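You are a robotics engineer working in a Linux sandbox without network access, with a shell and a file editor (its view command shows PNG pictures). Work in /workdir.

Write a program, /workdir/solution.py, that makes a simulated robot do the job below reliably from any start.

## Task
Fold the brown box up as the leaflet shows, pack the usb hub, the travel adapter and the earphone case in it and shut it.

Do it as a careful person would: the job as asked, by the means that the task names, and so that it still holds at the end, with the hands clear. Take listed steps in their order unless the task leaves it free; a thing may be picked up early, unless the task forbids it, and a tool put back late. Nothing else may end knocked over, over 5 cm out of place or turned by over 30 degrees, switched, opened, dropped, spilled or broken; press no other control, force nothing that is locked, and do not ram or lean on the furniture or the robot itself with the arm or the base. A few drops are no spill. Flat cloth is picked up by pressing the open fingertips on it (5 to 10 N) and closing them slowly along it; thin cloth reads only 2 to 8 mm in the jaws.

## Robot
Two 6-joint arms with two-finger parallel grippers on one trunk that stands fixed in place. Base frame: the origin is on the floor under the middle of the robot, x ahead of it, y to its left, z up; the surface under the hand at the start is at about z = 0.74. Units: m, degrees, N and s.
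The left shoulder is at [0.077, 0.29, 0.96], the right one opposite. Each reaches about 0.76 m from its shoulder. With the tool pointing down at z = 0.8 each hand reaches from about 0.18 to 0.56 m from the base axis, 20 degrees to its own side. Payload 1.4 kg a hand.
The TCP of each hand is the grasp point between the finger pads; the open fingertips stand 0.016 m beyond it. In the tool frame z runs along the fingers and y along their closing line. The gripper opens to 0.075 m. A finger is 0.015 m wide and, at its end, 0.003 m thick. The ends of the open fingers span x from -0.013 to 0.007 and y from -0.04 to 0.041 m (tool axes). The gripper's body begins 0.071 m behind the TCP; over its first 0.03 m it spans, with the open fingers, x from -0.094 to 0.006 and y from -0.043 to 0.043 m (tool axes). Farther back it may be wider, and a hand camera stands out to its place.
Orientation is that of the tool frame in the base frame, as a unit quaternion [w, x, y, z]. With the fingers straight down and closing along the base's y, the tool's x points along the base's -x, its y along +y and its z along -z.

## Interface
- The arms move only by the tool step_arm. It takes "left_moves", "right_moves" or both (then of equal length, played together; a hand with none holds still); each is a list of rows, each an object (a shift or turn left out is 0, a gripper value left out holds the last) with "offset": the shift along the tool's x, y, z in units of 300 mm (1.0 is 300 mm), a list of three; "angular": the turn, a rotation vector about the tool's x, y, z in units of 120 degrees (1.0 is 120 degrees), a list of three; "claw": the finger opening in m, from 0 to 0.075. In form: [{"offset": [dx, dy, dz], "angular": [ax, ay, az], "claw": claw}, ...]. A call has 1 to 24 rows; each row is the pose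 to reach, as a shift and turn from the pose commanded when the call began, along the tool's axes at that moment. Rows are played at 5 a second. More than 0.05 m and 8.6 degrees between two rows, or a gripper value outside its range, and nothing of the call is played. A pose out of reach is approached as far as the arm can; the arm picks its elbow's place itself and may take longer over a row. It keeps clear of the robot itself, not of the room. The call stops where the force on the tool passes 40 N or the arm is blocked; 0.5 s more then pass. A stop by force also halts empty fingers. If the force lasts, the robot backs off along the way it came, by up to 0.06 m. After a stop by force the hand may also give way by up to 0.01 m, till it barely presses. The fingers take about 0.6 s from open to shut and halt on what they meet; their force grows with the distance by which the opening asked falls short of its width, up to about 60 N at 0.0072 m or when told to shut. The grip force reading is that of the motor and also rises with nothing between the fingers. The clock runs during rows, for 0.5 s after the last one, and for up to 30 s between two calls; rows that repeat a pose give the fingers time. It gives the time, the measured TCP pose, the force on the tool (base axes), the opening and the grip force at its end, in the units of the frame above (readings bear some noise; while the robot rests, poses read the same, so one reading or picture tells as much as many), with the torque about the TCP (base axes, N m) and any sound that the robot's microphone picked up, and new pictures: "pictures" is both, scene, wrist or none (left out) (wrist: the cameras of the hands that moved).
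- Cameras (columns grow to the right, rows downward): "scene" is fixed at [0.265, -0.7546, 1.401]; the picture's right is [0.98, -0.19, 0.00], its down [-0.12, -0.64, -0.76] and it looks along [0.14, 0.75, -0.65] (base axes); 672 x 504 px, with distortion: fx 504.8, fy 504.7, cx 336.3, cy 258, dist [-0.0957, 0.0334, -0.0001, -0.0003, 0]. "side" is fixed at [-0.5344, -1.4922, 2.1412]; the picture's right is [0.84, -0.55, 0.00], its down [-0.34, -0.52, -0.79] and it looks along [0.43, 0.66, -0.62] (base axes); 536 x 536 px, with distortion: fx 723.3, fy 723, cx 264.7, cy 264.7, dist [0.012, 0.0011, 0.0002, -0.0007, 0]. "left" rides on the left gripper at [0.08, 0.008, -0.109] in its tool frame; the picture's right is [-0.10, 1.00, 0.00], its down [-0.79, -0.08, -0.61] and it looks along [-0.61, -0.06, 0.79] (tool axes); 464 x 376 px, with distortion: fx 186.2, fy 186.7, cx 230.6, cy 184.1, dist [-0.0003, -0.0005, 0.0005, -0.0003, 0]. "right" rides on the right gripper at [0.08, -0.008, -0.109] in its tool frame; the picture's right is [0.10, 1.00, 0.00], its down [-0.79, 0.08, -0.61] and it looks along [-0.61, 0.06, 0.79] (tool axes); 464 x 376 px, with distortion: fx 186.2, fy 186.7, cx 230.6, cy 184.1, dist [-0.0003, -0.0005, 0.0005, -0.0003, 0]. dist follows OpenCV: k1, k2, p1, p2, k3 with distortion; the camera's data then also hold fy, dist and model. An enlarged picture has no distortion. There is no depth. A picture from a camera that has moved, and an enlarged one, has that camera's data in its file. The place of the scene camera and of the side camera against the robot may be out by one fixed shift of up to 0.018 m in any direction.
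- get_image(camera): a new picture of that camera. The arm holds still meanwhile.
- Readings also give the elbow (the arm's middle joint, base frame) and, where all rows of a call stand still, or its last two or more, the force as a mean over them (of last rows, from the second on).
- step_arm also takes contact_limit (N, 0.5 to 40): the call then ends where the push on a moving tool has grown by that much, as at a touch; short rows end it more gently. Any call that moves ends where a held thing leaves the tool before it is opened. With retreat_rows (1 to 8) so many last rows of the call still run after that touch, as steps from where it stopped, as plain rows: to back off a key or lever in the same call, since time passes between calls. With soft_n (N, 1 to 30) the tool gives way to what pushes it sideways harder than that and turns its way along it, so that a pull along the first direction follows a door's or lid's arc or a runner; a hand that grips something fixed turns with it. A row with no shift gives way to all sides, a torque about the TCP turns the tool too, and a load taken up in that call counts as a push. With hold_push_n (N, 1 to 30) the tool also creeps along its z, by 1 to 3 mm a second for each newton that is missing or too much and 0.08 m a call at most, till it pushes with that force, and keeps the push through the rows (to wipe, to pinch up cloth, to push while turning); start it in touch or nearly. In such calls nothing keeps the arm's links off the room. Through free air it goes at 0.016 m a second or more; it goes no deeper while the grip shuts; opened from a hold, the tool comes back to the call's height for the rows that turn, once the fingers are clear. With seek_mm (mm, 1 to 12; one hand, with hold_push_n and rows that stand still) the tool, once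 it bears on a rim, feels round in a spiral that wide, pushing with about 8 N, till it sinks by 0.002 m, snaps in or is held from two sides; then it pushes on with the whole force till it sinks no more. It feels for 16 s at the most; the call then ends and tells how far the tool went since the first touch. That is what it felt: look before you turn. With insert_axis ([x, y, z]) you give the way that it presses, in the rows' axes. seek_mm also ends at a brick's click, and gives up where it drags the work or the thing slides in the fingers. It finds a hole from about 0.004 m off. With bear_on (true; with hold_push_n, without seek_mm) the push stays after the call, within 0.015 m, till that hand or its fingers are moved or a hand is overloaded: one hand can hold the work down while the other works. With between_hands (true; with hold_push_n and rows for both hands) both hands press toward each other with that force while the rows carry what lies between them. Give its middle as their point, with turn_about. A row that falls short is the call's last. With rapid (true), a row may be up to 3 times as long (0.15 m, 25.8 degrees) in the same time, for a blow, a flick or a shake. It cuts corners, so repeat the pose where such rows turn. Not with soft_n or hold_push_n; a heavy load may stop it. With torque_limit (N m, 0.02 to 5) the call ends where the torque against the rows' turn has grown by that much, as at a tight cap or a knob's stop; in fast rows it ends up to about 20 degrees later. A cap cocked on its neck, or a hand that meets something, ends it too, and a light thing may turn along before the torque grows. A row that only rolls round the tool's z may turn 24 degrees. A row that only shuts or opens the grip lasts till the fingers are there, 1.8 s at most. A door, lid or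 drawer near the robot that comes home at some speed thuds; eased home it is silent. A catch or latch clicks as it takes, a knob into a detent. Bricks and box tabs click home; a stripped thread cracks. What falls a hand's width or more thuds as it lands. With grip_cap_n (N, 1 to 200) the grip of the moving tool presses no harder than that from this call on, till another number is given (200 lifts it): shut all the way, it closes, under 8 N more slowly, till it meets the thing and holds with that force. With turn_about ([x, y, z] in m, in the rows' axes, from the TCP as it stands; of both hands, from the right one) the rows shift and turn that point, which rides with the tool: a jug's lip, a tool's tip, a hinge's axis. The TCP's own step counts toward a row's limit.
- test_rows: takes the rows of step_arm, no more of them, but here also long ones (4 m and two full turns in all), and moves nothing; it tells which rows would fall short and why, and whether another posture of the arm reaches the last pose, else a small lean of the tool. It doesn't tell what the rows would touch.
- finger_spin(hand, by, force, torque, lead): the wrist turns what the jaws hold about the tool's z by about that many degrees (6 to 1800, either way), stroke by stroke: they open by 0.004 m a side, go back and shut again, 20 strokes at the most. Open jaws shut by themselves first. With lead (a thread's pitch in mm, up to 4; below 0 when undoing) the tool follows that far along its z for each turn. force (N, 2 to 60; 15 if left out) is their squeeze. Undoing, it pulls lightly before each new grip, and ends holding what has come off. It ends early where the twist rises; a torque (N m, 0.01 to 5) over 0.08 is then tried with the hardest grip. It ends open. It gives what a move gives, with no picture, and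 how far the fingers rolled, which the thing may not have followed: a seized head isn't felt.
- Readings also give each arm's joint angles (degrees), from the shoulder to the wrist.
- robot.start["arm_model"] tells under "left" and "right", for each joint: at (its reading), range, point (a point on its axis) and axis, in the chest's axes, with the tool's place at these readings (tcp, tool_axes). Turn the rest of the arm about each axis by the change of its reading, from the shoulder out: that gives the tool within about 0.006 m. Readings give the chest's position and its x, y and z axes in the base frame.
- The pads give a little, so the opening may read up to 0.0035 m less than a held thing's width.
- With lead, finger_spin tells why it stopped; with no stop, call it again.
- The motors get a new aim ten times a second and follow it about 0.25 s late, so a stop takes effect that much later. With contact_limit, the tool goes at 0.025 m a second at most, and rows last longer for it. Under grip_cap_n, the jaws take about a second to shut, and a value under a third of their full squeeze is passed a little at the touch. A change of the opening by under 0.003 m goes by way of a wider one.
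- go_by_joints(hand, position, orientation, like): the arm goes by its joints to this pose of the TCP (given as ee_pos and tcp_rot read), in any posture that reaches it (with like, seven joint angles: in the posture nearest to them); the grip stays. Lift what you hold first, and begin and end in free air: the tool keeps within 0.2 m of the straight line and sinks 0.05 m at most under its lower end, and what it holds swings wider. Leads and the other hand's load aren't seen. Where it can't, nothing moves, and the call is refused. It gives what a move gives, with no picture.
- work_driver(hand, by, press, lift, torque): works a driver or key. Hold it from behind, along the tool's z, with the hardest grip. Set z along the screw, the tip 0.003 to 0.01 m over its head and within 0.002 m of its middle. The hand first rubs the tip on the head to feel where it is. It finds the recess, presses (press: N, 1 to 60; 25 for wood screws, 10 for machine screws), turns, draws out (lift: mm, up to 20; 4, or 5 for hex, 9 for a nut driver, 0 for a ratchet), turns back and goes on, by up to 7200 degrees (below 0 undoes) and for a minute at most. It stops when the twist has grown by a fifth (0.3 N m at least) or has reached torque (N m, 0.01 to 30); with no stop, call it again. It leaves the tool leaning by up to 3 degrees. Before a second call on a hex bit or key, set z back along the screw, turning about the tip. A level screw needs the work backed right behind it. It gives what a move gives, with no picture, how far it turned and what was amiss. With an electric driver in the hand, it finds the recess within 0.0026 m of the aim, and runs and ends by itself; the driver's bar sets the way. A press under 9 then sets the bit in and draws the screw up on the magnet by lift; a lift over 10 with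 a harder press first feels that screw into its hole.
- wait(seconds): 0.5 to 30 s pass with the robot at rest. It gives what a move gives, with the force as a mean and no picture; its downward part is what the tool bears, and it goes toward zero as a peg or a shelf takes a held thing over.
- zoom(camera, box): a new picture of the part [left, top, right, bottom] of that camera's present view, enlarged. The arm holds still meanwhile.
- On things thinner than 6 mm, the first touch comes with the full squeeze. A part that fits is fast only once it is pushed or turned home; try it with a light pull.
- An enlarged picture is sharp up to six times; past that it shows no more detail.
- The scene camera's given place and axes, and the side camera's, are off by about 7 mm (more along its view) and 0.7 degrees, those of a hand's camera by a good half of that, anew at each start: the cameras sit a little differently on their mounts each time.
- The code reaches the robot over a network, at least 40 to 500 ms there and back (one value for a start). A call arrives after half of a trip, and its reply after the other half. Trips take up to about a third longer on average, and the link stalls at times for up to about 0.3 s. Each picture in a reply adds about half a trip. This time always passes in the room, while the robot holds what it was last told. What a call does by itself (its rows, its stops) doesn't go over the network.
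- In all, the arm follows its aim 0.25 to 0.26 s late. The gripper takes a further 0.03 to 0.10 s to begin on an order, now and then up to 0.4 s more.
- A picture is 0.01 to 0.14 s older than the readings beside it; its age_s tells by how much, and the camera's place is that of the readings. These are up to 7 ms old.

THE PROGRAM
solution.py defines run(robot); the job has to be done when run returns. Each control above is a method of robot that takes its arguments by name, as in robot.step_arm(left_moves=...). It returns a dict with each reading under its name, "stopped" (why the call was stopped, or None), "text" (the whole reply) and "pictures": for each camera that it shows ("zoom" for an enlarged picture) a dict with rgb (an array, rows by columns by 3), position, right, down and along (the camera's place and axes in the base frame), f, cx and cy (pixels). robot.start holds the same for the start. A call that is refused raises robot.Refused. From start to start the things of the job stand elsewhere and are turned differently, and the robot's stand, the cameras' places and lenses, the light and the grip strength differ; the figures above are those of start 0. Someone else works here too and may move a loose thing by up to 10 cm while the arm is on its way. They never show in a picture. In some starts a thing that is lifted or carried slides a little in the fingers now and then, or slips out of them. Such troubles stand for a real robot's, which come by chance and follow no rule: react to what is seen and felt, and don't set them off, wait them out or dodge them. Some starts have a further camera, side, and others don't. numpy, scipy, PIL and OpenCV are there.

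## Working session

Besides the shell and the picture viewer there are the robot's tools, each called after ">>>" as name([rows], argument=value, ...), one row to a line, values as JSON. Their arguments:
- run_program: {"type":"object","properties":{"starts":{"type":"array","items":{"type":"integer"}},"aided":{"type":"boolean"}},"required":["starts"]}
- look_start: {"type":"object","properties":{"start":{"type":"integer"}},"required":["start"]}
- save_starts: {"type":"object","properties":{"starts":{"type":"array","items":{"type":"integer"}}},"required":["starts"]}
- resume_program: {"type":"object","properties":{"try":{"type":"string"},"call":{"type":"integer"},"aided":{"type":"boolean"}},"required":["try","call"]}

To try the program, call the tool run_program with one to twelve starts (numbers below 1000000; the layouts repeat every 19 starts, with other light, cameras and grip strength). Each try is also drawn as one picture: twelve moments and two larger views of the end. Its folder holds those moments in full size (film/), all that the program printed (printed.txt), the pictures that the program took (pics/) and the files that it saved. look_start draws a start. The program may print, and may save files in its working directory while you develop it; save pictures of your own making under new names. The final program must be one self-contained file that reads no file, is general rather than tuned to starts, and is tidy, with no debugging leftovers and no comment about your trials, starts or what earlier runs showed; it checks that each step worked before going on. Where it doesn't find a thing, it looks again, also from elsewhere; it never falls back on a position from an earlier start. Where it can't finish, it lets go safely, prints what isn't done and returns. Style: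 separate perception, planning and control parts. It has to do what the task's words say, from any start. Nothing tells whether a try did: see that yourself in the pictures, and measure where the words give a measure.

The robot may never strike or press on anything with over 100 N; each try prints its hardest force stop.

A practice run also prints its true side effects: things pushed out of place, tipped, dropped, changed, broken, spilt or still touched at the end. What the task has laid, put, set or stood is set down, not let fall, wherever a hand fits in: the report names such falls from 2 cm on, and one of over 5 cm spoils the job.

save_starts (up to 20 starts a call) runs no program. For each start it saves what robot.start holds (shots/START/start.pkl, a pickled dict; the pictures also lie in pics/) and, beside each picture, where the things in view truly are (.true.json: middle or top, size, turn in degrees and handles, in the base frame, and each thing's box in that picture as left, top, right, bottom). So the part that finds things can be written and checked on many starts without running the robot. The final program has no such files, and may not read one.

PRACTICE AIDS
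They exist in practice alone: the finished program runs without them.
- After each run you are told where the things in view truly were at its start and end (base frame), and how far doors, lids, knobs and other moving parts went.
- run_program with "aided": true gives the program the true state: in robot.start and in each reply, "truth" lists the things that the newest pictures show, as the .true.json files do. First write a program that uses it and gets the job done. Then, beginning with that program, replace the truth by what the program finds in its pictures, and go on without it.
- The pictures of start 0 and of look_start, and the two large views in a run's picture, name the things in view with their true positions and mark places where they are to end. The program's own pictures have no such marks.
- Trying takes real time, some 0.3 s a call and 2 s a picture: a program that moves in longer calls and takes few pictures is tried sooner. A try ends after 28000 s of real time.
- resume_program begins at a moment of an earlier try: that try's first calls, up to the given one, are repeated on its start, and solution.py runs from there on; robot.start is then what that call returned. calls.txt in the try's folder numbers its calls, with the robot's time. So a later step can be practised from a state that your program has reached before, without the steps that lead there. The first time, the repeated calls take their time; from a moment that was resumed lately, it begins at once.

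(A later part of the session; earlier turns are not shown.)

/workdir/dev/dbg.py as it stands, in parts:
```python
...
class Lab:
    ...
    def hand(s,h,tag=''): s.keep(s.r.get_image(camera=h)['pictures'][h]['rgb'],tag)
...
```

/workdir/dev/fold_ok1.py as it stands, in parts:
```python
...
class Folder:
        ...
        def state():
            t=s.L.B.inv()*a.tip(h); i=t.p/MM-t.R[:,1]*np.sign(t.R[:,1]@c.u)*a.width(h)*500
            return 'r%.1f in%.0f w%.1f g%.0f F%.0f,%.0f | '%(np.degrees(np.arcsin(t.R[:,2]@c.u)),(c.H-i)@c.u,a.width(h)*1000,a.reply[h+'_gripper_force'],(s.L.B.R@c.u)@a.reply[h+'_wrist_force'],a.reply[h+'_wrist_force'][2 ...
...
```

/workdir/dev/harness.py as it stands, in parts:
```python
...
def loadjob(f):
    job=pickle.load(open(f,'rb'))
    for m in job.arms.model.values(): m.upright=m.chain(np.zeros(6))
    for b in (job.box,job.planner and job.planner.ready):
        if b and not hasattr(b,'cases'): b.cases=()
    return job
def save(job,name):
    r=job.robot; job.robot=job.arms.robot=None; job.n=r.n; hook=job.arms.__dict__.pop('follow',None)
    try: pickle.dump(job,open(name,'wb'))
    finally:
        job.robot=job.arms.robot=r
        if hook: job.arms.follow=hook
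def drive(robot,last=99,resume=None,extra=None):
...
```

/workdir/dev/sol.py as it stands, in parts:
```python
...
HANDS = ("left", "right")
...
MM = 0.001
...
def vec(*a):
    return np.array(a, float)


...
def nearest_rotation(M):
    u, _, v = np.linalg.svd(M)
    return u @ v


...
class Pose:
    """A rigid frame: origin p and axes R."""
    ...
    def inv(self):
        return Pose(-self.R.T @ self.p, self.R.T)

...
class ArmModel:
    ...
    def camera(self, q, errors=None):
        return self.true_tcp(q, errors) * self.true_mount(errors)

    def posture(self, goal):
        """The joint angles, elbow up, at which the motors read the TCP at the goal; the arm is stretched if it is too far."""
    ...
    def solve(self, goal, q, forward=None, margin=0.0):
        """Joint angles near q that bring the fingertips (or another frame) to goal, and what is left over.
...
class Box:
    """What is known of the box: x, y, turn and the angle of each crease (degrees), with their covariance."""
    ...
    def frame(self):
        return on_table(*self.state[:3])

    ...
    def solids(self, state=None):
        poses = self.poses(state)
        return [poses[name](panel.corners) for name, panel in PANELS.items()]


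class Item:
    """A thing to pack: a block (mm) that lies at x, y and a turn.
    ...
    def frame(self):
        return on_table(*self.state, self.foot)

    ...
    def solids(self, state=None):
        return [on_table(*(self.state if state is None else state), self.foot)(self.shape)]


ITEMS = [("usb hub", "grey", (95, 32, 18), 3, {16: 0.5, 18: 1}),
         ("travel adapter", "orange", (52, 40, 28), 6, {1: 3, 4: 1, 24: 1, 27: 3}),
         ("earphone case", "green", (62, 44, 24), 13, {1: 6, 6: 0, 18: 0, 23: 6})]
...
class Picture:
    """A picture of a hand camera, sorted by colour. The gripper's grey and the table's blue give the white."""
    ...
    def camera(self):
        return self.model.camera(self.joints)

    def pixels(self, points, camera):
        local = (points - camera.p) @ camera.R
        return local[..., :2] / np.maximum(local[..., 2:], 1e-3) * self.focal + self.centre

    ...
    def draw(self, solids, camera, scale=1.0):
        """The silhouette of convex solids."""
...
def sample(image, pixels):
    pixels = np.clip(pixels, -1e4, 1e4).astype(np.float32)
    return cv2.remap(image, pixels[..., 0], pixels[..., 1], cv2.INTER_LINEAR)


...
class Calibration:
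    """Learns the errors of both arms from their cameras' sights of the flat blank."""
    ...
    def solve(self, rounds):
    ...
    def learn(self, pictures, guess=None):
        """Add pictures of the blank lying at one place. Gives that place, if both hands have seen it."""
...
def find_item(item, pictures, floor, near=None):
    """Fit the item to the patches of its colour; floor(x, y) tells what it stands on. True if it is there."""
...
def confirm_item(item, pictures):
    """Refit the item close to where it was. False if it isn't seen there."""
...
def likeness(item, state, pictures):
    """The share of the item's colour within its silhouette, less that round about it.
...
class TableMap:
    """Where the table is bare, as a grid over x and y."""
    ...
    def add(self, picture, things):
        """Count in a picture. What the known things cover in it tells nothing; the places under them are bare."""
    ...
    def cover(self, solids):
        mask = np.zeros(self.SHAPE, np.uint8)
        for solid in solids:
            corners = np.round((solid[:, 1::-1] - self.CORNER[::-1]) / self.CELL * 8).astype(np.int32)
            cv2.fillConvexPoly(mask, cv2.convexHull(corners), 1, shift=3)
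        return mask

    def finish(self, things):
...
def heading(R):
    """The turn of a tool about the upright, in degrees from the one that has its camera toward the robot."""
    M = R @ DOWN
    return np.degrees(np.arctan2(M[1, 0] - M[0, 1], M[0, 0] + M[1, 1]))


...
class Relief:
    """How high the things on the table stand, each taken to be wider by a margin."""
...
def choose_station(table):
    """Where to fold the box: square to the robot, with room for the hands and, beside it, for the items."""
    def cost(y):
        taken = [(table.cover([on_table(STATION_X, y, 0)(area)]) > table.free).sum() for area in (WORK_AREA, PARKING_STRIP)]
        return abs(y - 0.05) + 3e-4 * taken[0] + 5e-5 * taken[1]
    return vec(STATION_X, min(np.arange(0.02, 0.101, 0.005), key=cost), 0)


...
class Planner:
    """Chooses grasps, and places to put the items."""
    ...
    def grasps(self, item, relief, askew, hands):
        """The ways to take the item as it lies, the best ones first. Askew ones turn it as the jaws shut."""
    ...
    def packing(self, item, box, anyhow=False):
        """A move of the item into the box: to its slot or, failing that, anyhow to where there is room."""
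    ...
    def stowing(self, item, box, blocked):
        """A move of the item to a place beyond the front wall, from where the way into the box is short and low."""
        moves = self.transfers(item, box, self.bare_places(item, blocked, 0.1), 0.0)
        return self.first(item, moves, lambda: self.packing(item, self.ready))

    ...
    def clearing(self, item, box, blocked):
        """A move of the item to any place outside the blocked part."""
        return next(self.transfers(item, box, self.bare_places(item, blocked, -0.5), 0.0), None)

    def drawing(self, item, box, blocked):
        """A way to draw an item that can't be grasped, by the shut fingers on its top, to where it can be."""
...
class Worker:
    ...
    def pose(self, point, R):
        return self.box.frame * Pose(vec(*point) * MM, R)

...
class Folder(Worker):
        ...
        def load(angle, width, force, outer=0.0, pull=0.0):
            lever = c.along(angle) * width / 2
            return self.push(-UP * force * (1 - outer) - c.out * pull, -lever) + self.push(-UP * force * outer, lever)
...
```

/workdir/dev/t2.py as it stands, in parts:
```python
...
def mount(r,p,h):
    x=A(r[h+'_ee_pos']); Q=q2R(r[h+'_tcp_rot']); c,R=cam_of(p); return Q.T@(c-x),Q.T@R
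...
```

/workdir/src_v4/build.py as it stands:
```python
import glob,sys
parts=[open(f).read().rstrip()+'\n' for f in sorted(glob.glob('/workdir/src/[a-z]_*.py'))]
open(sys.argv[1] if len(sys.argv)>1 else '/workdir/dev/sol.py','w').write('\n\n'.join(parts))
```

```bash
cd /workdir; cp -r src src_v5; python src/build.py; cmp dev/sol.py solution_v2.py && echo "dev = v2"; cat > dev/exp.py <<'E'
from harness import *
def run(robot):
    drive(robot,last=3)
E
printf "import sys; sys.path.insert(0,'/workdir/dev')\nfrom exp import run\n" > solution.py; cat src/b_things.py | sed -n 95,147p; cat src/a_geo.py | sed -n 120,225p
```

```text
dev = v2
        """Some creases stand in one of these ways (angles and doubt); till a picture tells, in the first."""
        self.cases = cases[1:] and cases
        angles, doubt = cases[0]
        for (crease, angle), spread in zip(angles.items(), np.broadcast_to(doubt, len(angles))):
            self.expect(crease, angle, spread)

    def loosen(self, shift, turn):
        least = np.maximum(1.5 ** 2 - np.diag(self.cov)[3:], 0)
        self.cov += np.diag(np.r_[shift ** 2, shift ** 2, turn ** 2, least])

    def poses(self, state=None):
        """For each panel, what takes its points from the flat blank to where they are."""
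        state = self.state if state is None else state
        angles, poses = dict(zip(CREASES, np.radians(state[3:]))), {None: on_table(*state[:3])}
        for name, panel in PANELS.items():
            R = rot(panel.axis * angles.get(name, 0))
            poses[name] = poses[panel.parent] * Pose(panel.hinge - R @ panel.hinge, R)
        return poses

    def solids(self, state=None):
        poses = self.poses(state)
        return [poses[name](panel.corners) for name, panel in PANELS.items()]


class Item:
    """A thing to pack: a block (mm) that lies at x, y and a turn.

    The part that shows its colour is given by the rounding of its corners and its insets at some heights."""

    def __init__(self, name, colour, size, rounding, insets):
        self.name, self.colour, self.size = name, colour, vec(*size)
        self.state, self.foot = None, 0.0
        self.sole = MM * np.array([(x * size[0], y * size[1], 0) for x in np.linspace(-0.5, 0.5, 9)
                                   for y in np.linspace(-0.5, 0.5, 5)])
        self.shape = MM * np.array([(u * (size[0] / 2 - rounding + r * c), v * (size[1] / 2 - rounding + r * s), z)
                                    for z, r in [(z, rounding - inset) for z, inset in insets.items()]
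                                    for c, s in ((1, 0.27), (0.73, 0.73), (0.27, 1)) for u in (-1, 1) for v in (-1, 1)])

    @property
    def frame(self):
        return on_table(*self.state, self.foot)

    @property
    def block(self):
        return self.frame(prism(rectangle(*self.size[:2] / 2), self.size[2]).reshape(-1, 3))

    def solids(self, state=None):
        return [on_table(*(self.state if state is None else state), self.foot)(self.shape)]


ITEMS = [("usb hub", "grey", (95, 32, 18), 3, {16: 0.5, 18: 1}),
         ("travel adapter", "orange", (52, 40, 28), 6, {1: 3, 4: 1, 24: 1, 27: 3}),
         ("earphone case", "green", (62, 44, 24), 13, {1: 6, 6: 0, 18: 0, 23: 6})]
LEAST_ELBOW = np.radians(42)


class ArmModel:
    """Kinematics as the motors read them, and as the hand camera shows them to be."""

    # joint zeros, base shift, base tilt, sag, link lengths, camera shift, camera turn
    PRIOR = np.r_[0.02, 0.02, 0.02, 0.10, 0.05, 0.05, [0.02] * 3, [0.02] * 3,
                  0.001, 0.002, 0.006, 0.006, [0.003] * 2, [0.004] * 3, [0.006] * 3]

    def __init__(self, model, chest):
        self.zero = np.radians(np.array(model["at"])[JOINTS])
        self.limits = np.radians(np.array(model["range"])[JOINTS])
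        self.points = np.array(model["point"])[JOINTS] + chest
        self.axes = np.array([unit(a) for a in np.array(model["axis"])[JOINTS]])
        self.tool = Pose(np.array(model["tcp"]) + chest, nearest_rotation(np.array(model["tool_axes"]).T))
        self.errors = np.zeros(len(self.PRIOR))
        self.mount, self.upright = None, self.chain(np.zeros(6))

    def chain(self, q):
        """The TCP, and each joint's point and axis."""
        R, t = np.eye(3), np.zeros(3)
        points, axes = [], []
        for a, p, d in zip(self.axes, self.points, q - self.zero):
            points.append(R @ p + t)
            axes.append(R @ a)
            R = R @ rot(a * d)
            t = points[-1] - R @ p
        return Pose(t, R) * self.tool, np.array(points), np.array(axes)

    def read_tcp(self, q):
        return self.chain(q)[0]

    def true_tcp(self, q, errors=None):
        e = self.errors if errors is None else errors
        tcp, points, axes = self.chain(q)
        centres = np.array([(points[1] + points[2]) / 2, (points[2] + points[3]) / 2, points[4],
                            tcp(vec(-0.044, 0, -0.1))])
        weights = vec(13.7, 9.8, 6.9, 8.8)
        q = q + e[:6]
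        for j in range(1, 5):
            first = min(j - 1, 3)
            lever = weights[first:] @ (centres[first:] - points[j])
            q[j] += e[11 + j] * (axes[j][1] * lever[0] - axes[j][0] * lever[1])
        tcp, points, _ = self.chain(q)
        p = tcp.p + e[16] * unit(points[2] - points[1]) + e[17] * unit(points[3] - points[2])
        tilt = rot(e[9:12])
        return Pose(self.points[0] + tilt @ (p - self.points[0]) + e[6:9], tilt @ tcp.R)

    def tip(self, q):
        return self.true_tcp(q) * TIP

    def true_mount(self, errors=None):
        e = self.errors if errors is None else errors
        return Pose(self.mount.p + e[18:21], rot(e[21:24]) @ self.mount.R)

    def camera(self, q, errors=None):
        return self.true_tcp(q, errors) * self.true_mount(errors)

    def posture(self, goal):
        """The joint angles, elbow up, at which the motors read the TCP at the goal; the arm is stretched if it is too far."""
        tcp, points, axes = self.upright
        wrist = goal(tcp.inv()(vec(points[5, 0], points[0, 1], points[5, 2]))) - (*points[0, :2], points[1, 2])
        bearing = np.degrees(np.arctan2(wrist[1], wrist[0]))
        tool = rz(-bearing) @ goal.R
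        pitch = np.arctan2(tool[0, 2], tool[2, 2]) % (2 * np.pi)
        (_, _, upper), (back, _, along), link = points[2] - points[1], points[3] - points[2], points[5, 2] - points[3, 2]
        out = np.hypot(*wrist[:2]) - (points[1, 0] - points[0, 0]) - link * np.sin(pitch)
        up, fore = wrist[2] - link * np.cos(pitch), np.hypot(back, along)
        bend = np.arccos(np.clip((out ** 2 + up ** 2 - upper ** 2 - fore ** 2) / (2 * upper * fore), -1, 1))
        shoulder = np.arctan2(out, up) - np.arctan2(fore * np.sin(bend), upper + fore * np.cos(bend))
        elbow = bend - np.arctan2(back, along)
        M = ry(-np.degrees(pitch)) @ tool @ tcp.R.T
        return vec(np.radians(bearing) * axes[0, 2], shoulder, elbow, pitch - shoulder - elbow,
                   np.arctan2(axes[4, 0] * M[2, 1], M[1, 1]), np.arctan2(M[0, 2], M[0, 0]))

    def reaches(self, goal, margin=0.09):
        """Whether the fingertips get to the goal with every joint this far from its ends."""
        q = self.posture(goal * TIP.inv())
        if (np.abs(q - self.limits.mean(1)) > np.ptp(self.limits, axis=1) / 2 + 0.15).any():
            return False
        q = self.posture(goal * self.tip(q).inv() * self.read_tcp(q))
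        return q[2] > LEAST_ELBOW + margin and (np.abs(q - self.limits.mean(1)) < np.ptp(self.limits, axis=1) / 2 - margin).all()

    def solve(self, goal, q, forward=None, margin=0.0):
        """Joint angles near q that bring the fingertips (or another frame) to goal, and what is left over.

        At the end of its reach the tool rather leans than misses the place."""
        forward, lever = forward or self.tip, 0.05
        low, high = self.limits[:, 0] + margin, self.limits[:, 1] - margin
        if margin:
            low[2] = LEAST_ELBOW
        for _ in range(40):
            now = forward(q)
            miss = np.r_[goal.p - now.p, lever * rotvec(goal.R @ now.R.T)]
            if np.linalg.norm(miss) < 1e-5:
                break
            _, points, axes = self.chain(q)
            J = np.vstack([np.cross(axes, now.p - points).T, lever * axes.T])
            for _ in range(2):
                step = np.linalg.solve(J.T @ J + 1e-5 * np.eye(6), J.T @ miss)
                J = J * ~((q <= low) & (step < 0) | (q >= high) & (step > 0))
            q, last = np.clip(q + step * 0.3 / max(0.3, np.abs(step).max()), low, high), q
            if np.abs(q - last).max() < 1e-5:
                break
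        return q, np.linalg.norm(miss)
```

>>> run_program(starts=[67], aided=true)

```text
start 67: the program ran to its end; ended at 233 s after 115 calls; force stops 0; side effects: none; picture: runs/105_start67/film.png
truly, at the start (base frame, m): brown box middle [0.4, 0.048, 0.741], turned -162.0 degrees; usb hub middle [0.598, 0.205, 0.749], turned 95.0 degrees; brown box inside top [0.401, 0.047, 0.743], turned -162.0 degrees; travel adapter middle [0.577, 0.112, 0.754], turned 100.0 degrees; earphone case middle [0.59, -0.058, 0.754], turned -165.0 degrees; brown box right back ear middle [0.333, -0.091, 0.741], turned to 0.0 degrees (shut 90.0, open 0.0); brown box right side middle [0.298, 0.015, 0.741], turned to 0.0 degrees (shut 90.0, open 0.0); brown box back wall middle [0.435, -0.059, 0.741], turned to -0.0 degrees (shut 90.0, open 0.0); brown box right lid wing middle [0.376, -0.193, 0.741], turned to 0.0 degrees (shut 90.0, open 0.0); brown box right front ear middle [0.264, 0.123, 0.741], turned to -0.0 degrees (shut 90.0, open 0.0); brown box lid middle [0.468, -0.161, 0.741], turned to 0.0 degrees (shut 90.0, open 0.0); brown box wall top middle [0.357, 0.183, 0.742], turned to -0.0 degrees (shut 90.0, open 0.0); brown box inner wall middle [0.348, 0.21, 0.742], turned to -0.0 degrees (shut 90.0, open 0.0); brown box front wall middle [0.366, 0.155, 0.742], turned to -0.0 degrees (shut 90.0, open 0.0); brown box left back ear middle [0.536, -0.025, 0.741], turned to -0.0 degrees (shut 90.0, open 0.0); brown box left front ear middle [0.468, 0.188, 0.741], turned to 0.0 degrees (shut 90.0, open 0.0)
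truly, at the end (base frame, m): brown box middle [0.362, 0.054, 0.742], turned -177.0 degrees; usb hub middle [0.477, 0.336, 0.749], turned -178.0 degrees; brown box inside top [0.362, 0.052, 0.743], turned -177.0 degrees; travel adapter middle [0.577, 0.112, 0.754], turned 100.0 degrees; earphone case middle [0.351, 0.338, 0.752], turned -179.0 degrees; brown box front wall middle [0.356, 0.166, 0.741], turned to 0.0 degrees (shut 90.0, open 0.0); brown box wall top middle [0.355, 0.195, 0.742], turned to 0.3 degrees (shut 90.0, open 0.0); brown box back wall middle [0.367, -0.059, 0.742], turned to -0.1 degrees (shut 90.0, open 0.0); brown box right front ear middle [0.25, 0.161, 0.742], turned to 0.1 degrees (shut 90.0, open 0.0); brown box inner wall middle [0.354, 0.223, 0.742], turned to -0.0 degrees (shut 90.0, open 0.0); brown box right back ear middle [0.261, -0.063, 0.742], turned to 0.0 degrees (shut 90.0, open 0.0); brown box lid middle [0.373, -0.165, 0.741], turned to 0.1 degrees (shut 90.0, open 0.0); brown box right lid wing middle [0.276, -0.174, 0.742], turned to 0.2 degrees (shut 90.0, open 0.0); brown box right side middle [0.255, 0.048, 0.742], turned to 0.0 degrees (shut 90.0, open 0.0); brown box left front ear middle [0.463, 0.171, 0.742], turned to 0.1 degrees (shut 90.0, open 0.0); brown box left back ear middle [0.474, -0.053, 0.742], turned to 0.1 degrees (shut 90.0, open 0.0)
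truly, parts that move: brown box right back ear turns from 90 (shut) to 0 (open) degrees: 0 at the start, 0 to 0 on the way, 0 at the end; brown box right side turns from 90 (shut) to 0 (open) degrees: 0 at the start, 0 to 0 on the way, 0 at the end; brown box back wall turns from 90 (shut) to 0 (open) degrees: -0 at the start, -0.1 to 0.1 on the way, -0.1 at the end; brown box right lid wing turns from 90 (shut) to 0 (open) degrees: 0 at the start, 0 to 0.2 on the way, 0.2 at the end; brown box right front ear turns from 90 (shut) to 0 (open) degrees: -0 at the start, -0 to 0.1 on the way, 0.1 at the end; brown box lid turns from 90 (shut) to 0 (open) degrees: 0 at the start, -0.1 to 0.2 on the way, 0.1 at the end; brown box wall top turns from 90 (shut) to 0 (open) degrees: -0 at the start, -0 to 0.3 on the way, 0.3 at the end; brown box inner wall turns from 90 (shut) to 0 (open) degrees: -0 at the start, -0 to -0 on the way, -0 at the end
ok 115
```

```bash
cd /workdir; cp solution_v2.py solution.py; ls runs/105_start67; cat runs/105_start67/log.txt | cut -c1-220; ls runs/*/at_*.pkl | awk -F/ '{print $2}' | uniq -c | tail -50; cat dev/t_moved.py
```

```text
at_115.pkl
at_25.pkl
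at_88.pkl
calls.txt
end.pkl
film
film.png
log.txt
pics
printed.txt
solution.py
[0 0] STEP 0 find the things real 0 cpu 0
[25 40]  station [388.  50.   0.] 401 42 17.0 (400 48 18) usb [599.2 194.2  92.5] (598 205 95 z9) tra [577.5 101.9  96. ] (577 112 100 z14) ear [588.8 -65.8  13.2] (590 -58 -165 z14)
[25 40] STEP 1 make room real 45 cpu 4
[25 40]  move usb [599.2 194.2  92.5] (598 205 95 z9) l head -86 lean 26 open 58 to [490. 330. 180.]
[38 74]   now usb [481.8 327.7 182. ] (477 336 -178 z9)
[38 74]  move ear [588.8 -65.8  13.2] (590 -58 -165 z14) r head 13 lean 32 open 70 to [460. -40.   0.]
[53 105]   now ear [451.  -42.2   3. ] (454 -36 -177 z15)
[53 105]  move ear [451.  -42.2   3. ] (454 -36 -177 z15) l head 3 lean 18 open 70 to [360. 330.   0.]
[68 140]   now ear [357.8 330.    0. ] (351 338 -179 z12)
[70 143]  look l 398 42 16.6 (400 48 18) a138/1.00
[70 143]  drag [360.  50.   0.]
[76 159]  look l 373 48 8.6 (374 53 9) a141/1.00
[76 159]  drag [360.  50.   0.]
[82 174]  look l 366 50 4.0 (367 55 5) a119/1.00
[82 174]  drag [360.  50.   0.]
[88 187]  look l 361 49 2.1 (362 54 3) a116/1.00
[88 187] STEP 2 measure the blank real 196 cpu 6
[115 231] END real 243
      1 096_start9
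      1 097_start0
      1 097_start1
      1 097_start10
      1 097_start12
      1 097_start13
      1 097_start14
      1 097_start3
      1 097_start4
      1 097_start5
      1 097_start6
      1 097_start7
      1 097_start9
     10 098_start0
     10 098_start1
     10 098_start10
     10 098_start12
     18 098_start13
     10 098_start14
     18 098_start3
     18 098_start4
     10 098_start5
     10 098_start6
     10 098_start7
     18 098_start9
     18 101_start19
     18 101_start20
     10 101_start21
     18 101_start25
     18 101_start26
     10 101_start27
     18 101_start30
     15 101_start33
     18 101_start34
     18 101_start35
     18 101_start36
     18 101_start37
     18 103_start45
     18 103_start49
     18 103_start52
     18 103_start53
     18 103_start54
     18 103_start55
     18 103_start56
     18 103_start57
     18 103_start58
     18 103_start60
     18 103_start61
     18 103_start63
      3 105_start67
import sys,glob,re; sys.path.insert(0,'/workdir/dev')
from harness import *
from multiprocessing import Pool
class Dry(Logged):
    def move_item(s,item,m):
        s.moves.append(item.name[:1]+m.grasp.hand[0]+('' if m.grasp.opening else 'N')); item.state=m.goal; item.foot=s.floor(*m.goal[:2])
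    def nudge(s,item,m):
        s.moves.append('N'+item.name[:1]); item.state=m.goal
def one(a):
    f,stage,seed=a; job=loadjob(f); job.__class__=Dry; job.moves=[]; rng=np.random.default_rng(seed); t=job.table
    it=job.items[seed%3]; s0=it.state.copy()
    for _ in range(200):
        ang=rng.uniform(0,6.28); it.state=s0+np.r_[rng.uniform(.05,.1)*vec(np.cos(ang),np.sin(ang)),0]
        c=t.cover([it.block])
        if it.block[:,0].min()>.19 and not (c>t.free).any() and not (cv2.dilate(c,np.ones((5,5)))&t.cover([i.block for i in job.items if i is not it]+job.box.solids())).any(): break
    else: return None
    s1=it.state.copy(); t0=time.process_time()
    try: (job.pack if stage=='pack' else job.stow_items)(); r='ok'
    except Trouble as e: r='FAIL '+str(e)
    return f.split('/')[3],stage,seed,it.name[:3],s1*[1000,1000,1],r,''.join(m+' ' for m in job.moves),'%.0fs'%(time.process_time()-t0)
if __name__=='__main__':
    stage=sys.argv[1]; A=[]
    for d in sorted(glob.glob('/workdir/runs/101_start*')):
        m=re.search(r'\[(\d+) \d+\] STEP %d '%(15 if stage=='pack' else 1),open(d+'/log.txt').read())
        if m: A+=[(d+'/at_%s.pkl'%m[1],stage,k+100*len(A)) for k in range(int(sys.argv[2]))]
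    n=bad=0
    for r in Pool(int(sys.argv[3]) if len(sys.argv)>3 else 4).imap_unordered(one,A):
        if r:
            n+=1; bad+=r[5]!='ok'
            if r[5]!='ok' or len(r[6])>(12 if stage=='pack' else 18) or 'N' in r[6]: print(*r,flush=True)
    print(n,bad)
```

```bash
cd /workdir; cat > dev/t67.py <<'E'
import sys; sys.path.insert(0,'/workdir/dev')
from harness import *
from PIL import Image
for f in ('at_25','at_115'):
    job=loadjob('/workdir/runs/105_start67/%s.pkl'%f); plan=job.planner
    hub,ad,case=job.items
    ad.state=vec(.48,.33,90); case.state=vec(.36,.33,0)
    box=plan.ready
    blocked=cv2.dilate(job.table.cover(box.solids()),np.ones((33,33)))
    for dx in (-.004,-.002,0,.002,.004,.006,.008):
        hub.state=vec(.5992+dx,.1942,92.5); t0=time.time()
        whole=Relief(job.table,box,job.items,.005)
        G=list(plan.grasps(hub,whole,True,HANDS)); G0=list(plan.grasps(hub,whole,False,HANDS))
        r=[bool(w) for w in (plan.packing(hub,box),plan.packing(hub,box,True),plan.stowing(hub,box,blocked),plan.clearing(hub,box,blocked),plan.drawing(hub,box,blocked))]
        print(f,dx,'grasps askew',len(G),'plain',len(G0),'pack/any/stow/clear/draw',r,'%.0fs'%(time.time()-t0),[(g.hand[0],round(heading((hub.frame*g.pose).R)),round(np.degrees(np.arccos(-g.pose.R[2,2]))),round(g.opening*1000)) for g in G[:3]],flush=True)
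hub.state=vec(.5992,.1942,92.5)
h=job.table.heights; im=np.dstack([np.clip(h*1500,0,255),job.table.cover([hub.block])*255,job.table.cover(box.solids())*255]).astype(np.uint8)
Image.fromarray(im[::-1,::-1]).resize((1120,600),0).save('/workdir/dev/map67.png')
E
python dev/t67.py
```

```text
at_25 -0.004 grasps askew 48 plain 0 pack/any/stow/clear/draw [False, False, True, True, True] 1s [('l', -86, 26, 58), ('l', -85, 33, 58), ('l', -76, 46, 70)]
at_25 -0.002 grasps askew 44 plain 0 pack/any/stow/clear/draw [False, False, True, True, True] 1s [('l', -86, 26, 58), ('l', -85, 33, 58), ('l', -76, 46, 70)]
at_25 0 grasps askew 34 plain 0 pack/any/stow/clear/draw [False, False, True, True, True] 0s [('l', -86, 26, 58), ('l', -85, 33, 58), ('l', -76, 46, 70)]
at_25 0.002 grasps askew 28 plain 0 pack/any/stow/clear/draw [False, False, True, True, True] 0s [('l', -85, 33, 58), ('l', -84, 40, 58), ('l', -84, 47, 58)]
at_25 0.004 grasps askew 28 plain 0 pack/any/stow/clear/draw [False, False, True, True, True] 0s [('l', -85, 33, 58), ('l', -84, 40, 58), ('l', -85, 33, 49)]
at_25 0.006 grasps askew 20 plain 0 pack/any/stow/clear/draw [False, False, True, True, True] 0s [('l', -74, 26, 70), ('l', -64, 39, 75), ('l', -73, 33, 70)]
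at_25 0.008 grasps askew 20 plain 0 pack/any/stow/clear/draw [False, False, True, True, True] 0s [('l', -74, 26, 70), ('l', -64, 39, 75), ('l', -73, 33, 70)]
at_115 -0.004 grasps askew 50 plain 0 pack/any/stow/clear/draw [False, False, True, True, True] 0s [('l', -86, 26, 58), ('l', -76, 39, 70), ('l', -85, 33, 58)]
at_115 -0.002 grasps askew 46 plain 0 pack/any/stow/clear/draw [False, False, True, True, True] 0s [('l', -86, 26, 58), ('l', -85, 33, 58), ('l', -76, 46, 70)]
at_115 0 grasps askew 35 plain 0 pack/any/stow/clear/draw [False, False, True, True, True] 0s [('l', -86, 26, 58), ('l', -85, 33, 58), ('l', -76, 46, 70)]
at_115 0.002 grasps askew 30 plain 0 pack/any/stow/clear/draw [False, False, True, True, True] 0s [('l', -85, 33, 58), ('l', -84, 40, 58), ('l', -84, 47, 58)]
at_115 0.004 grasps askew 28 plain 0 pack/any/stow/clear/draw [False, False, True, True, True] 0s [('l', -85, 33, 58), ('l', -84, 40, 58), ('l', -85, 33, 49)]
at_115 0.006 grasps askew 22 plain 0 pack/any/stow/clear/draw [False, False, True, True, True] 0s [('l', -64, 32, 75), ('l', -74, 26, 70), ('l', -64, 39, 75)]
at_115 0.008 grasps askew 20 plain 0 pack/any/stow/clear/draw [False, False, True, True, True] 0s [('l', -74, 26, 70), ('l', -64, 39, 75), ('l', -73, 33, 70)]
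```

```bash
cd /workdir; sed -n 1,179p src/e_arms.py; cat runs/104_start67/pics/004_left.json; ls runs/104_start67/pics/*.png | xargs -n1 basename | tr '\n' ' ' | tail -c 500; ls shots | tr '\n' ' '
```

```text
# ---------------------------------------------------------------- control

FREE = np.zeros(6)


def wrench(force, lever=(0, 0, 0)):
    """A force that acts at a lever from the middle of the fingertips."""
    return np.r_[force, cross(lever, force)]


class Trouble(Exception):
    """A step did not work."""


class Arms:
    """Moves both arms along paths of true fingertip poses, making up for the joints' friction."""

    LAG_UP = np.radians([0.60, 1.40, 1.10, 1.35, 1.35, 1.02])
    LAG_DOWN = np.radians([0.65, 1.70, 1.25, 1.45, 1.25, 1.02])
    PLAY = np.radians(0.15)
    STIFFNESS = vec(80, 80, 80, 10, 10, 10)

    def __init__(self, robot):
        self.robot, self.reply, self.clicks = robot, robot.start, 0
        chest = np.round(robot.start["chest position"], 3)
        self.model = {h: ArmModel(robot.start["arm_model"][h], chest) for h in HANDS}
        self.command = {h: self.motors(h) for h in HANDS}
        self.goal = dict(self.command)
        self.force = {h: FREE for h in HANDS}

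    def motors(self, hand):
        r, m = self.reply, self.model[hand]
        read = Pose(r[hand + "_ee_pos"], from_quat(r[hand + "_tcp_rot"]))
        return m.solve(read, np.radians(np.array(r[hand + "_joint angles"])[JOINTS]), m.read_tcp)[0]

    def links(self, hand):
        """The joints' angles behind the gears' play."""
        q = self.motors(hand)
        return q - self.PLAY * np.clip((self.command[hand] - q) / (0.6 * self.LAG_UP), -1, 1)

    def tip(self, hand):
        return self.model[hand].tip(self.links(hand))

    def aim(self, hand):
        return self.model[hand].tip(self.goal[hand])

    def width(self, hand):
        return self.reply[hand + "_width"]

    def listen(self, reply):
        self.clicks += sum(line.count("click") for line in reply["text"].split("\n") if line.startswith("heard"))
        return reply

    def take(self, reply):
        self.reply = self.listen(reply)
        return reply

    def anchor(self):
        """Make the commanded poses known ones: those at which the hands stand."""
        for _ in range(3):
            stops = []
            for h in HANDS:
                q = self.motors(h)
                tcp = self.model[h].read_tcp(q)
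                self.command[h], self.goal[h], self.force[h] = q, q, FREE
                try:
                    reply = self.robot.go_by_joints(hand=h, position=tcp.p.tolist(), orientation=to_quat(tcp.R))
                except self.robot.Refused:
                    continue
                stops.append(self.take(reply)["stopped"])
            if not any(stops):
                return

    def strain(self, hand, q, force):
        """How far the command has to lead the joints for the fingertips to exert this force and torque."""
        tcp, points, axes = self.model[hand].chain(q)
        return (np.cross(axes, tcp(TIP.p) - points) @ force[:3] + axes @ force[3:]) / self.STIFFNESS

    def firmest(self, hand):
        """The hardest push down that the soft joints give here before the arm counts as blocked."""
        q, model = self.goal[hand], self.model[hand]
        return 0.103 / model.read_tcp(q).gap(model.read_tcp(q + self.strain(hand, q, wrench(-UP))))[0]

    def commands(self, hand, path, forces, touching):
        at = self.goal[hand] if touching else self.links(hand)
        load = self.strain(hand, self.goal[hand], self.force[hand])
        command, out = self.command[hand] - load, []
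        for q, force in zip(path, forces):
            moves = np.abs(q - at) > np.radians(0.12)
            lag = np.where(q > at, self.LAG_UP, -self.LAG_DOWN)
            if not out:
                out.append(np.where(moves, at + 0.85 * lag, command) + load)
            command, at = np.where(moves, q + lag, command), np.where(moves, q, at)
            out.append(command + self.strain(hand, q, force))
        return out

    def spaced(self, targets):
        """Rows that lead from the present command through these ones, in steps that the arms accept."""
        rows = [{h: self.command[h] for h in targets[0]}]
        for b in targets:
            a = rows[-1]
            gaps = [self.model[h].read_tcp(a[h]).gap(self.model[h].read_tcp(b[h])) for h in b]
            n = int(max(max(d / 0.044, t / 7.8) for d, t in gaps)) + 1
            rows += [{h: a[h] + (b[h] - a[h]) * (k + 1) / n for h in b} for k in range(n)]
        return rows[1:]

    def send(self, targets, claw=None, carrying=False, **options):
        """Send joint commands as rows. A stop makes both hands forget their command, so both are set anew."""
        claw, rows = claw or {}, self.spaced(targets)
        while rows:
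            part, moves = rows[:24], {}
            for h in part[0]:
                back = self.model[h].read_tcp(self.command[h]).inv()
                steps = [back * self.model[h].read_tcp(row[h]) for row in part]
                moves[h + "_moves"] = [{"offset": (s.p / 0.3).tolist(),
                                        "angular": (np.degrees(rotvec(s.R)) / 120).tolist(),
                                        **({"claw": claw[h]} if h in claw else {})} for s in steps]
            reply = self.take(self.robot.step_arm(**moves, **options))
            self.command.update(part[-1])
            short = re.findall(r"short by ([\d.]+) m and ([\d.]+) deg", reply["text"])
            if not reply["stopped"] and all(float(shift) < 0.002 and float(turn) < 6 for shift, turn in short):
                rows = rows[24:]
                continue
            before, goal, force = dict(self.command), dict(self.goal), dict(self.force)
            self.anchor()
            if carrying or "left the tool" not in (reply["stopped"] or ""):
                raise Trouble(reply["stopped"] or "a pose is out of reach")
            row = re.search(r"row (\d+)", reply["stopped"] + reply["text"])
            rest = rows[min(int(row[1]) if row else len(part), len(rows)) - 1:]
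            rows, self.goal, self.force = self.spaced([{**before, **r} for r in rest]), goal, force

    def play(self, paths, forces, rest=1, touching=(), **options):
        """Run joint paths, one row a point."""
        todo = {h: self.commands(h, path, forces[h], h in touching or self.force[h].any()) for h, path in paths.items()}
        self.send([{h: c[min(i, len(c) - 1)] for h, c in todo.items()}
                   for i in range(max(map(len, todo.values())) + rest)], **options)
        for h in paths:
            self.goal[h], self.force[h] = paths[h][-1], forces[h][-1]

    def follow(self, ways, step=0.02, turn=6.0, slack=0.005, **options):
        """Move fingertips through lists of poses, each alone or with the force to exert there.

        The lists of two hands are played in step."""
        ways = {h: [p if isinstance(p, tuple) else (p, FREE) for p in (w if isinstance(w, list) else [w])]
                for h, w in ways.items()}
        count = max(map(len, ways.values()))
        ways = {h: [(self.aim(h), self.force[h])] + w + [w[-1]] * (count - len(w)) for h, w in ways.items()}
        paths, forces = {h: [self.goal[h]] for h in ways}, {h: [] for h in ways}
        for i in range(count):
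            legs = {h: w[i] + w[i + 1] for h, w in ways.items()}
            n = 1 + int(max(max(a.gap(b)[0] / step, a.gap(b)[1] / turn, np.linalg.norm(g - f) / 3)
                            for a, f, b, g in legs.values()))
            for h, (a, f, b, g) in legs.items():
                for t in np.arange(1, n + 1) / n:
                    q, miss = self.model[h].solve(a.toward(b, t), paths[h][-1], margin=0.05)
                    if miss > slack:
                        raise Trouble("a pose is out of the %s arm's reach" % h)
                    paths[h].append(q)
                    forces[h].append(f + (g - f) * t)
        self.play({h: p[1:] for h, p in paths.items()}, forces, **options)

    def settle(self, hand, within=0.0012, tries=3, **options):
        """Take out what friction has left of the last free move."""
        for _ in range(tries):
            if self.tip(hand).gap(self.aim(hand))[0] < within:
                return
            miss = np.clip(self.goal[hand] - self.links(hand), -0.02, 0.02)
            lag = np.where(miss > 0, self.LAG_UP, -self.LAG_DOWN)
            ahead = self.command[hand] - self.links(hand)
            command = np.where(ahead * np.sign(miss) > 0.6 * np.abs(lag), self.command[hand] + miss,
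                               self.goal[hand] + 0.9 * lag)
            command = np.where(np.abs(miss) > np.radians(0.12), command, self.command[hand])
            self.send([{hand: (self.command[hand] + command) / 2}, {hand: command}, {hand: command}], **options)

    def grip(self, hand, width, rows=4, **options):
        self.send([{hand: self.command[hand]}] * rows, claw={hand: width}, **options)

    def wait(self, seconds):
        self.take(self.robot.wait(seconds=seconds))
{"position": [0.2203, 0.1767, 1.069], "right": [0.0927, 0.9956, 0.0131], "down": [0.7934, -0.0817, 0.6032], "along": [0.6016, -0.0455, -0.7975], "f": 186.2, "cx": 230.6, "cy": 184.1, "fy": 186.7, "dist": [-0.0003, -0.0005, 0.0005, -0.0003, 0], "model": "radial", "age_s": 0.028}left.png 361_left.png 373_left.png 386_right.png 397_right.png 410_left.png 424_left.png 433_right.png 446_right.png 450_left.png 453_left.png 497_left.png 501_right.png 512_right.png 514_right.png 529_right.png 534_right.png 543_right.png 552_right.png 562_right.png 571_right.png 582_right.png 584_right.png 602_right.png 607_right.png 617_right.png 627_right.png 637_right.png 639_right.png 659_right.png 663_left.png 667_right.png 683_left.png 686_left.png 694_left.png 696_left.png 706_left.png 0 1 10 11 12 13 14 15 16 17 18 2 3 4 5 6 7 8 9 
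```

View /workdir/dev/map67.png

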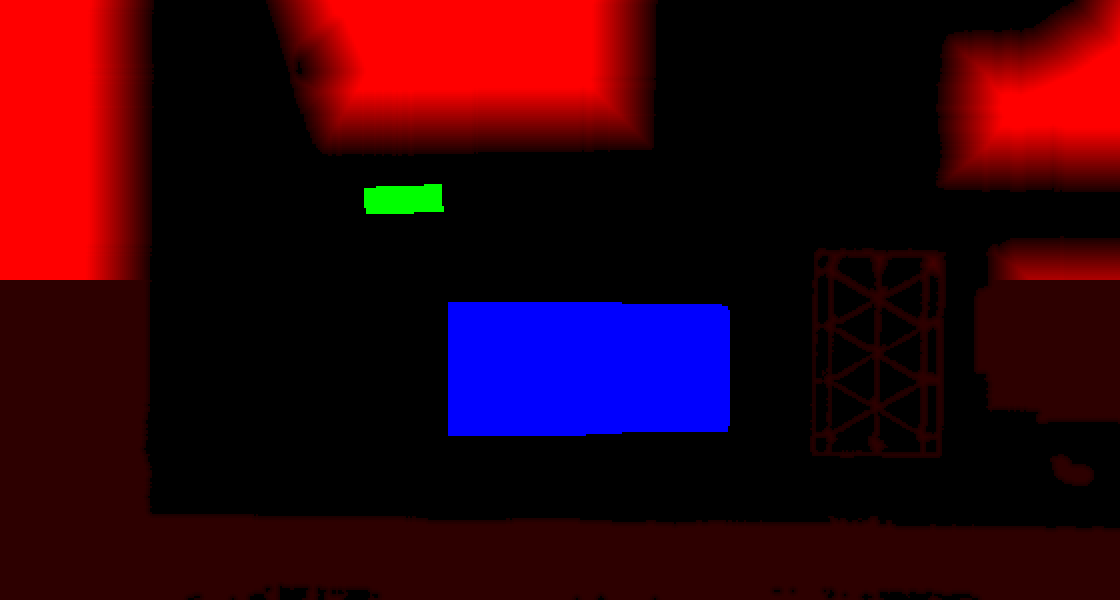

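```bash
cd /workdir; cat > dev/resurvey.py <<'E'
import sys,glob,json; sys.path.insert(0,'/workdir/dev')
from harness import *
from PIL import Image
def shots(d,n=14):
    fs=[f for f in sorted(glob.glob(d+'/pics/*.png')) if '000_' not in f and ('left' in f or 'right' in f)][:n]
    for f in fs:
        s=json.load(open(f[:-3]+'json')); s['rgb']=np.array(Image.open(f).convert('RGB')); yield f,('left' if 'left' in f else 'right'),s
def campose(s): return Pose(np.array(s['position']),nearest_rotation(np.c_[s['right'],s['down'],s['along']]))
def picture(job,hand,s,w=0.):
    m=job.arms.model[hand]; tcp=campose(s)*m.mount.inv()
    q=m.solve(tcp,m.posture(tcp),m.read_tcp)[0]
    return Picture(s,hand,q,w,m)
def resurvey(d,template):
    job=loadjob(template)
    for m in job.arms.model.values(): m.errors=np.zeros(len(m.PRIOR))
    job.calibration=Calibration(job.arms.model); job.table=TableMap(); job.items=[Item(*s) for s in ITEMS]
    pics=[picture(job,h,s) for f,h,s in shots(d)]
    place=job.calibration.learn(pics); job.box=Box(*place)
    ok=[find_item(i,pics,job.floor) for i in job.items]
    for p in pics: job.table.add(p,[job.box]+job.items)
    job.table.finish([job.box]+job.items); job.station=choose_station(job.table); job.planner=Planner(job.arms.model,job.table,job.items,job.station)
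    return job,pics,ok
if __name__=='__main__':
    job,pics,ok=resurvey('/workdir/runs/104_start67','/workdir/runs/105_start67/at_25.pkl')
    print(job.box.state[:3]*[1000,1000,1],ok,[i.state*[1000,1000,1] for i in job.items],job.station*1000)
    hub=job.items[0]
    for st in (hub.state,vec(.599,.196,93)): print(st,likeness(hub,st,pics))
    h=job.table.heights; im=np.dstack([np.clip(h*1500,0,255),job.table.cover([i.block for i in job.items])*255,job.table.cover(job.box.solids())*255]).astype(np.uint8)
    Image.fromarray(im[::-1,::-1]).resize((1120,600),0).save('/workdir/dev/map67b.png')
    job.robot=job.arms.robot=None; pickle.dump(job,open('/workdir/dev/j67.pkl','wb'))
    T=[]
    for p in pics:
        a=p.rgb.copy(); c=cv2.findContours(p.draw(hub.solids(),p.camera),cv2.RETR_LIST,cv2.CHAIN_APPROX_NONE)[0]; cv2.drawContours(a,c,-1,(255,0,0),1); T.append(a)
    T=T[:8]; Image.fromarray(np.vstack([np.hstack(T[:4]),np.hstack(T[4:])])).save('/workdir/dev/pics67.png')
E
python dev/resurvey.py
```

```text
[398.7  43.4  17.1] [True, True, True] [array([632.8, 162.9, 166. ]), array([575.9, 103.6, 100. ]), array([587. , -63.7,  14.2])] [388.  55.   0.]
[  0.6   0.2 166. ] 0.6431140079454121
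[ 0.6  0.2 93. ] 0.5709966285520612
```

View /workdir/dev/pics67.png

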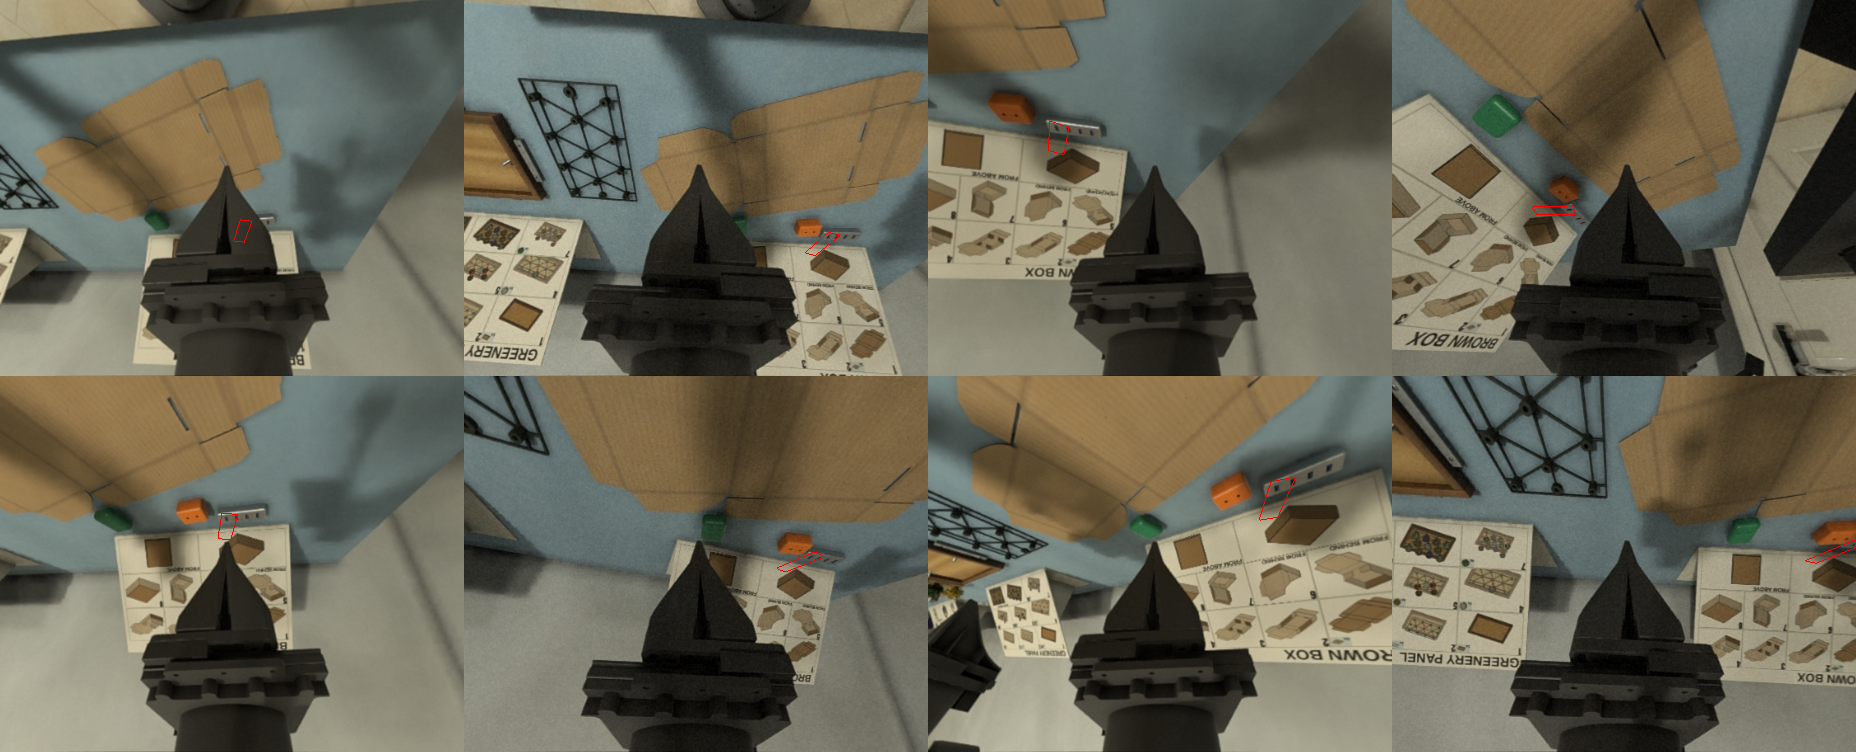

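```bash
cd /workdir; cat > dev/hubtop.py <<'E'
import sys,glob,json; sys.path.insert(0,'/workdir/dev')
from resurvey import *
T=[]
for d in sorted(glob.glob('/workdir/runs/103_start*')):
    job=loadjob(d+'/end.pkl'); fs=[x for x in shots(d,999)]
    if len(fs)!=len(job.pics): fs=None
    k=0
    for rec,(f,h,s) in zip(job.pics,fs or shots(d,40)):
        st,foot=rec['items'][0]
        if st is None or h!=rec['hand']: continue
        m=job.arms.model[h]; m.errors=rec['errors']; cam=m.camera(rec['q'])
        hub=Item(*ITEMS[0]); hub.state,hub.foot=st,foot
        if np.linalg.norm(cam.p-hub.frame.p)>.23: continue
        p=Picture(s,h,rec['q'],rec['w'],m)
        if not confirm_item(hub,[p]): continue
        g=np.dstack([*np.meshgrid(np.arange(-60,60.1,.5),np.arange(-28,28.1,.5)),np.full((113,241),18)])*MM
        T.append(sample(p.rgb,p.pixels(hub.frame(g.reshape(-1,3)).reshape(g.shape),cam))); k+=1
        if k>=2: break
print(len(T)); T=(T+[T[0]*0]*24)[:24]
Image.fromarray(np.vstack([np.hstack(T[i:i+4]) for i in range(0,24,4)])).save('/workdir/dev/hubtop.png')
E
python dev/hubtop.py
```

```text
23
```

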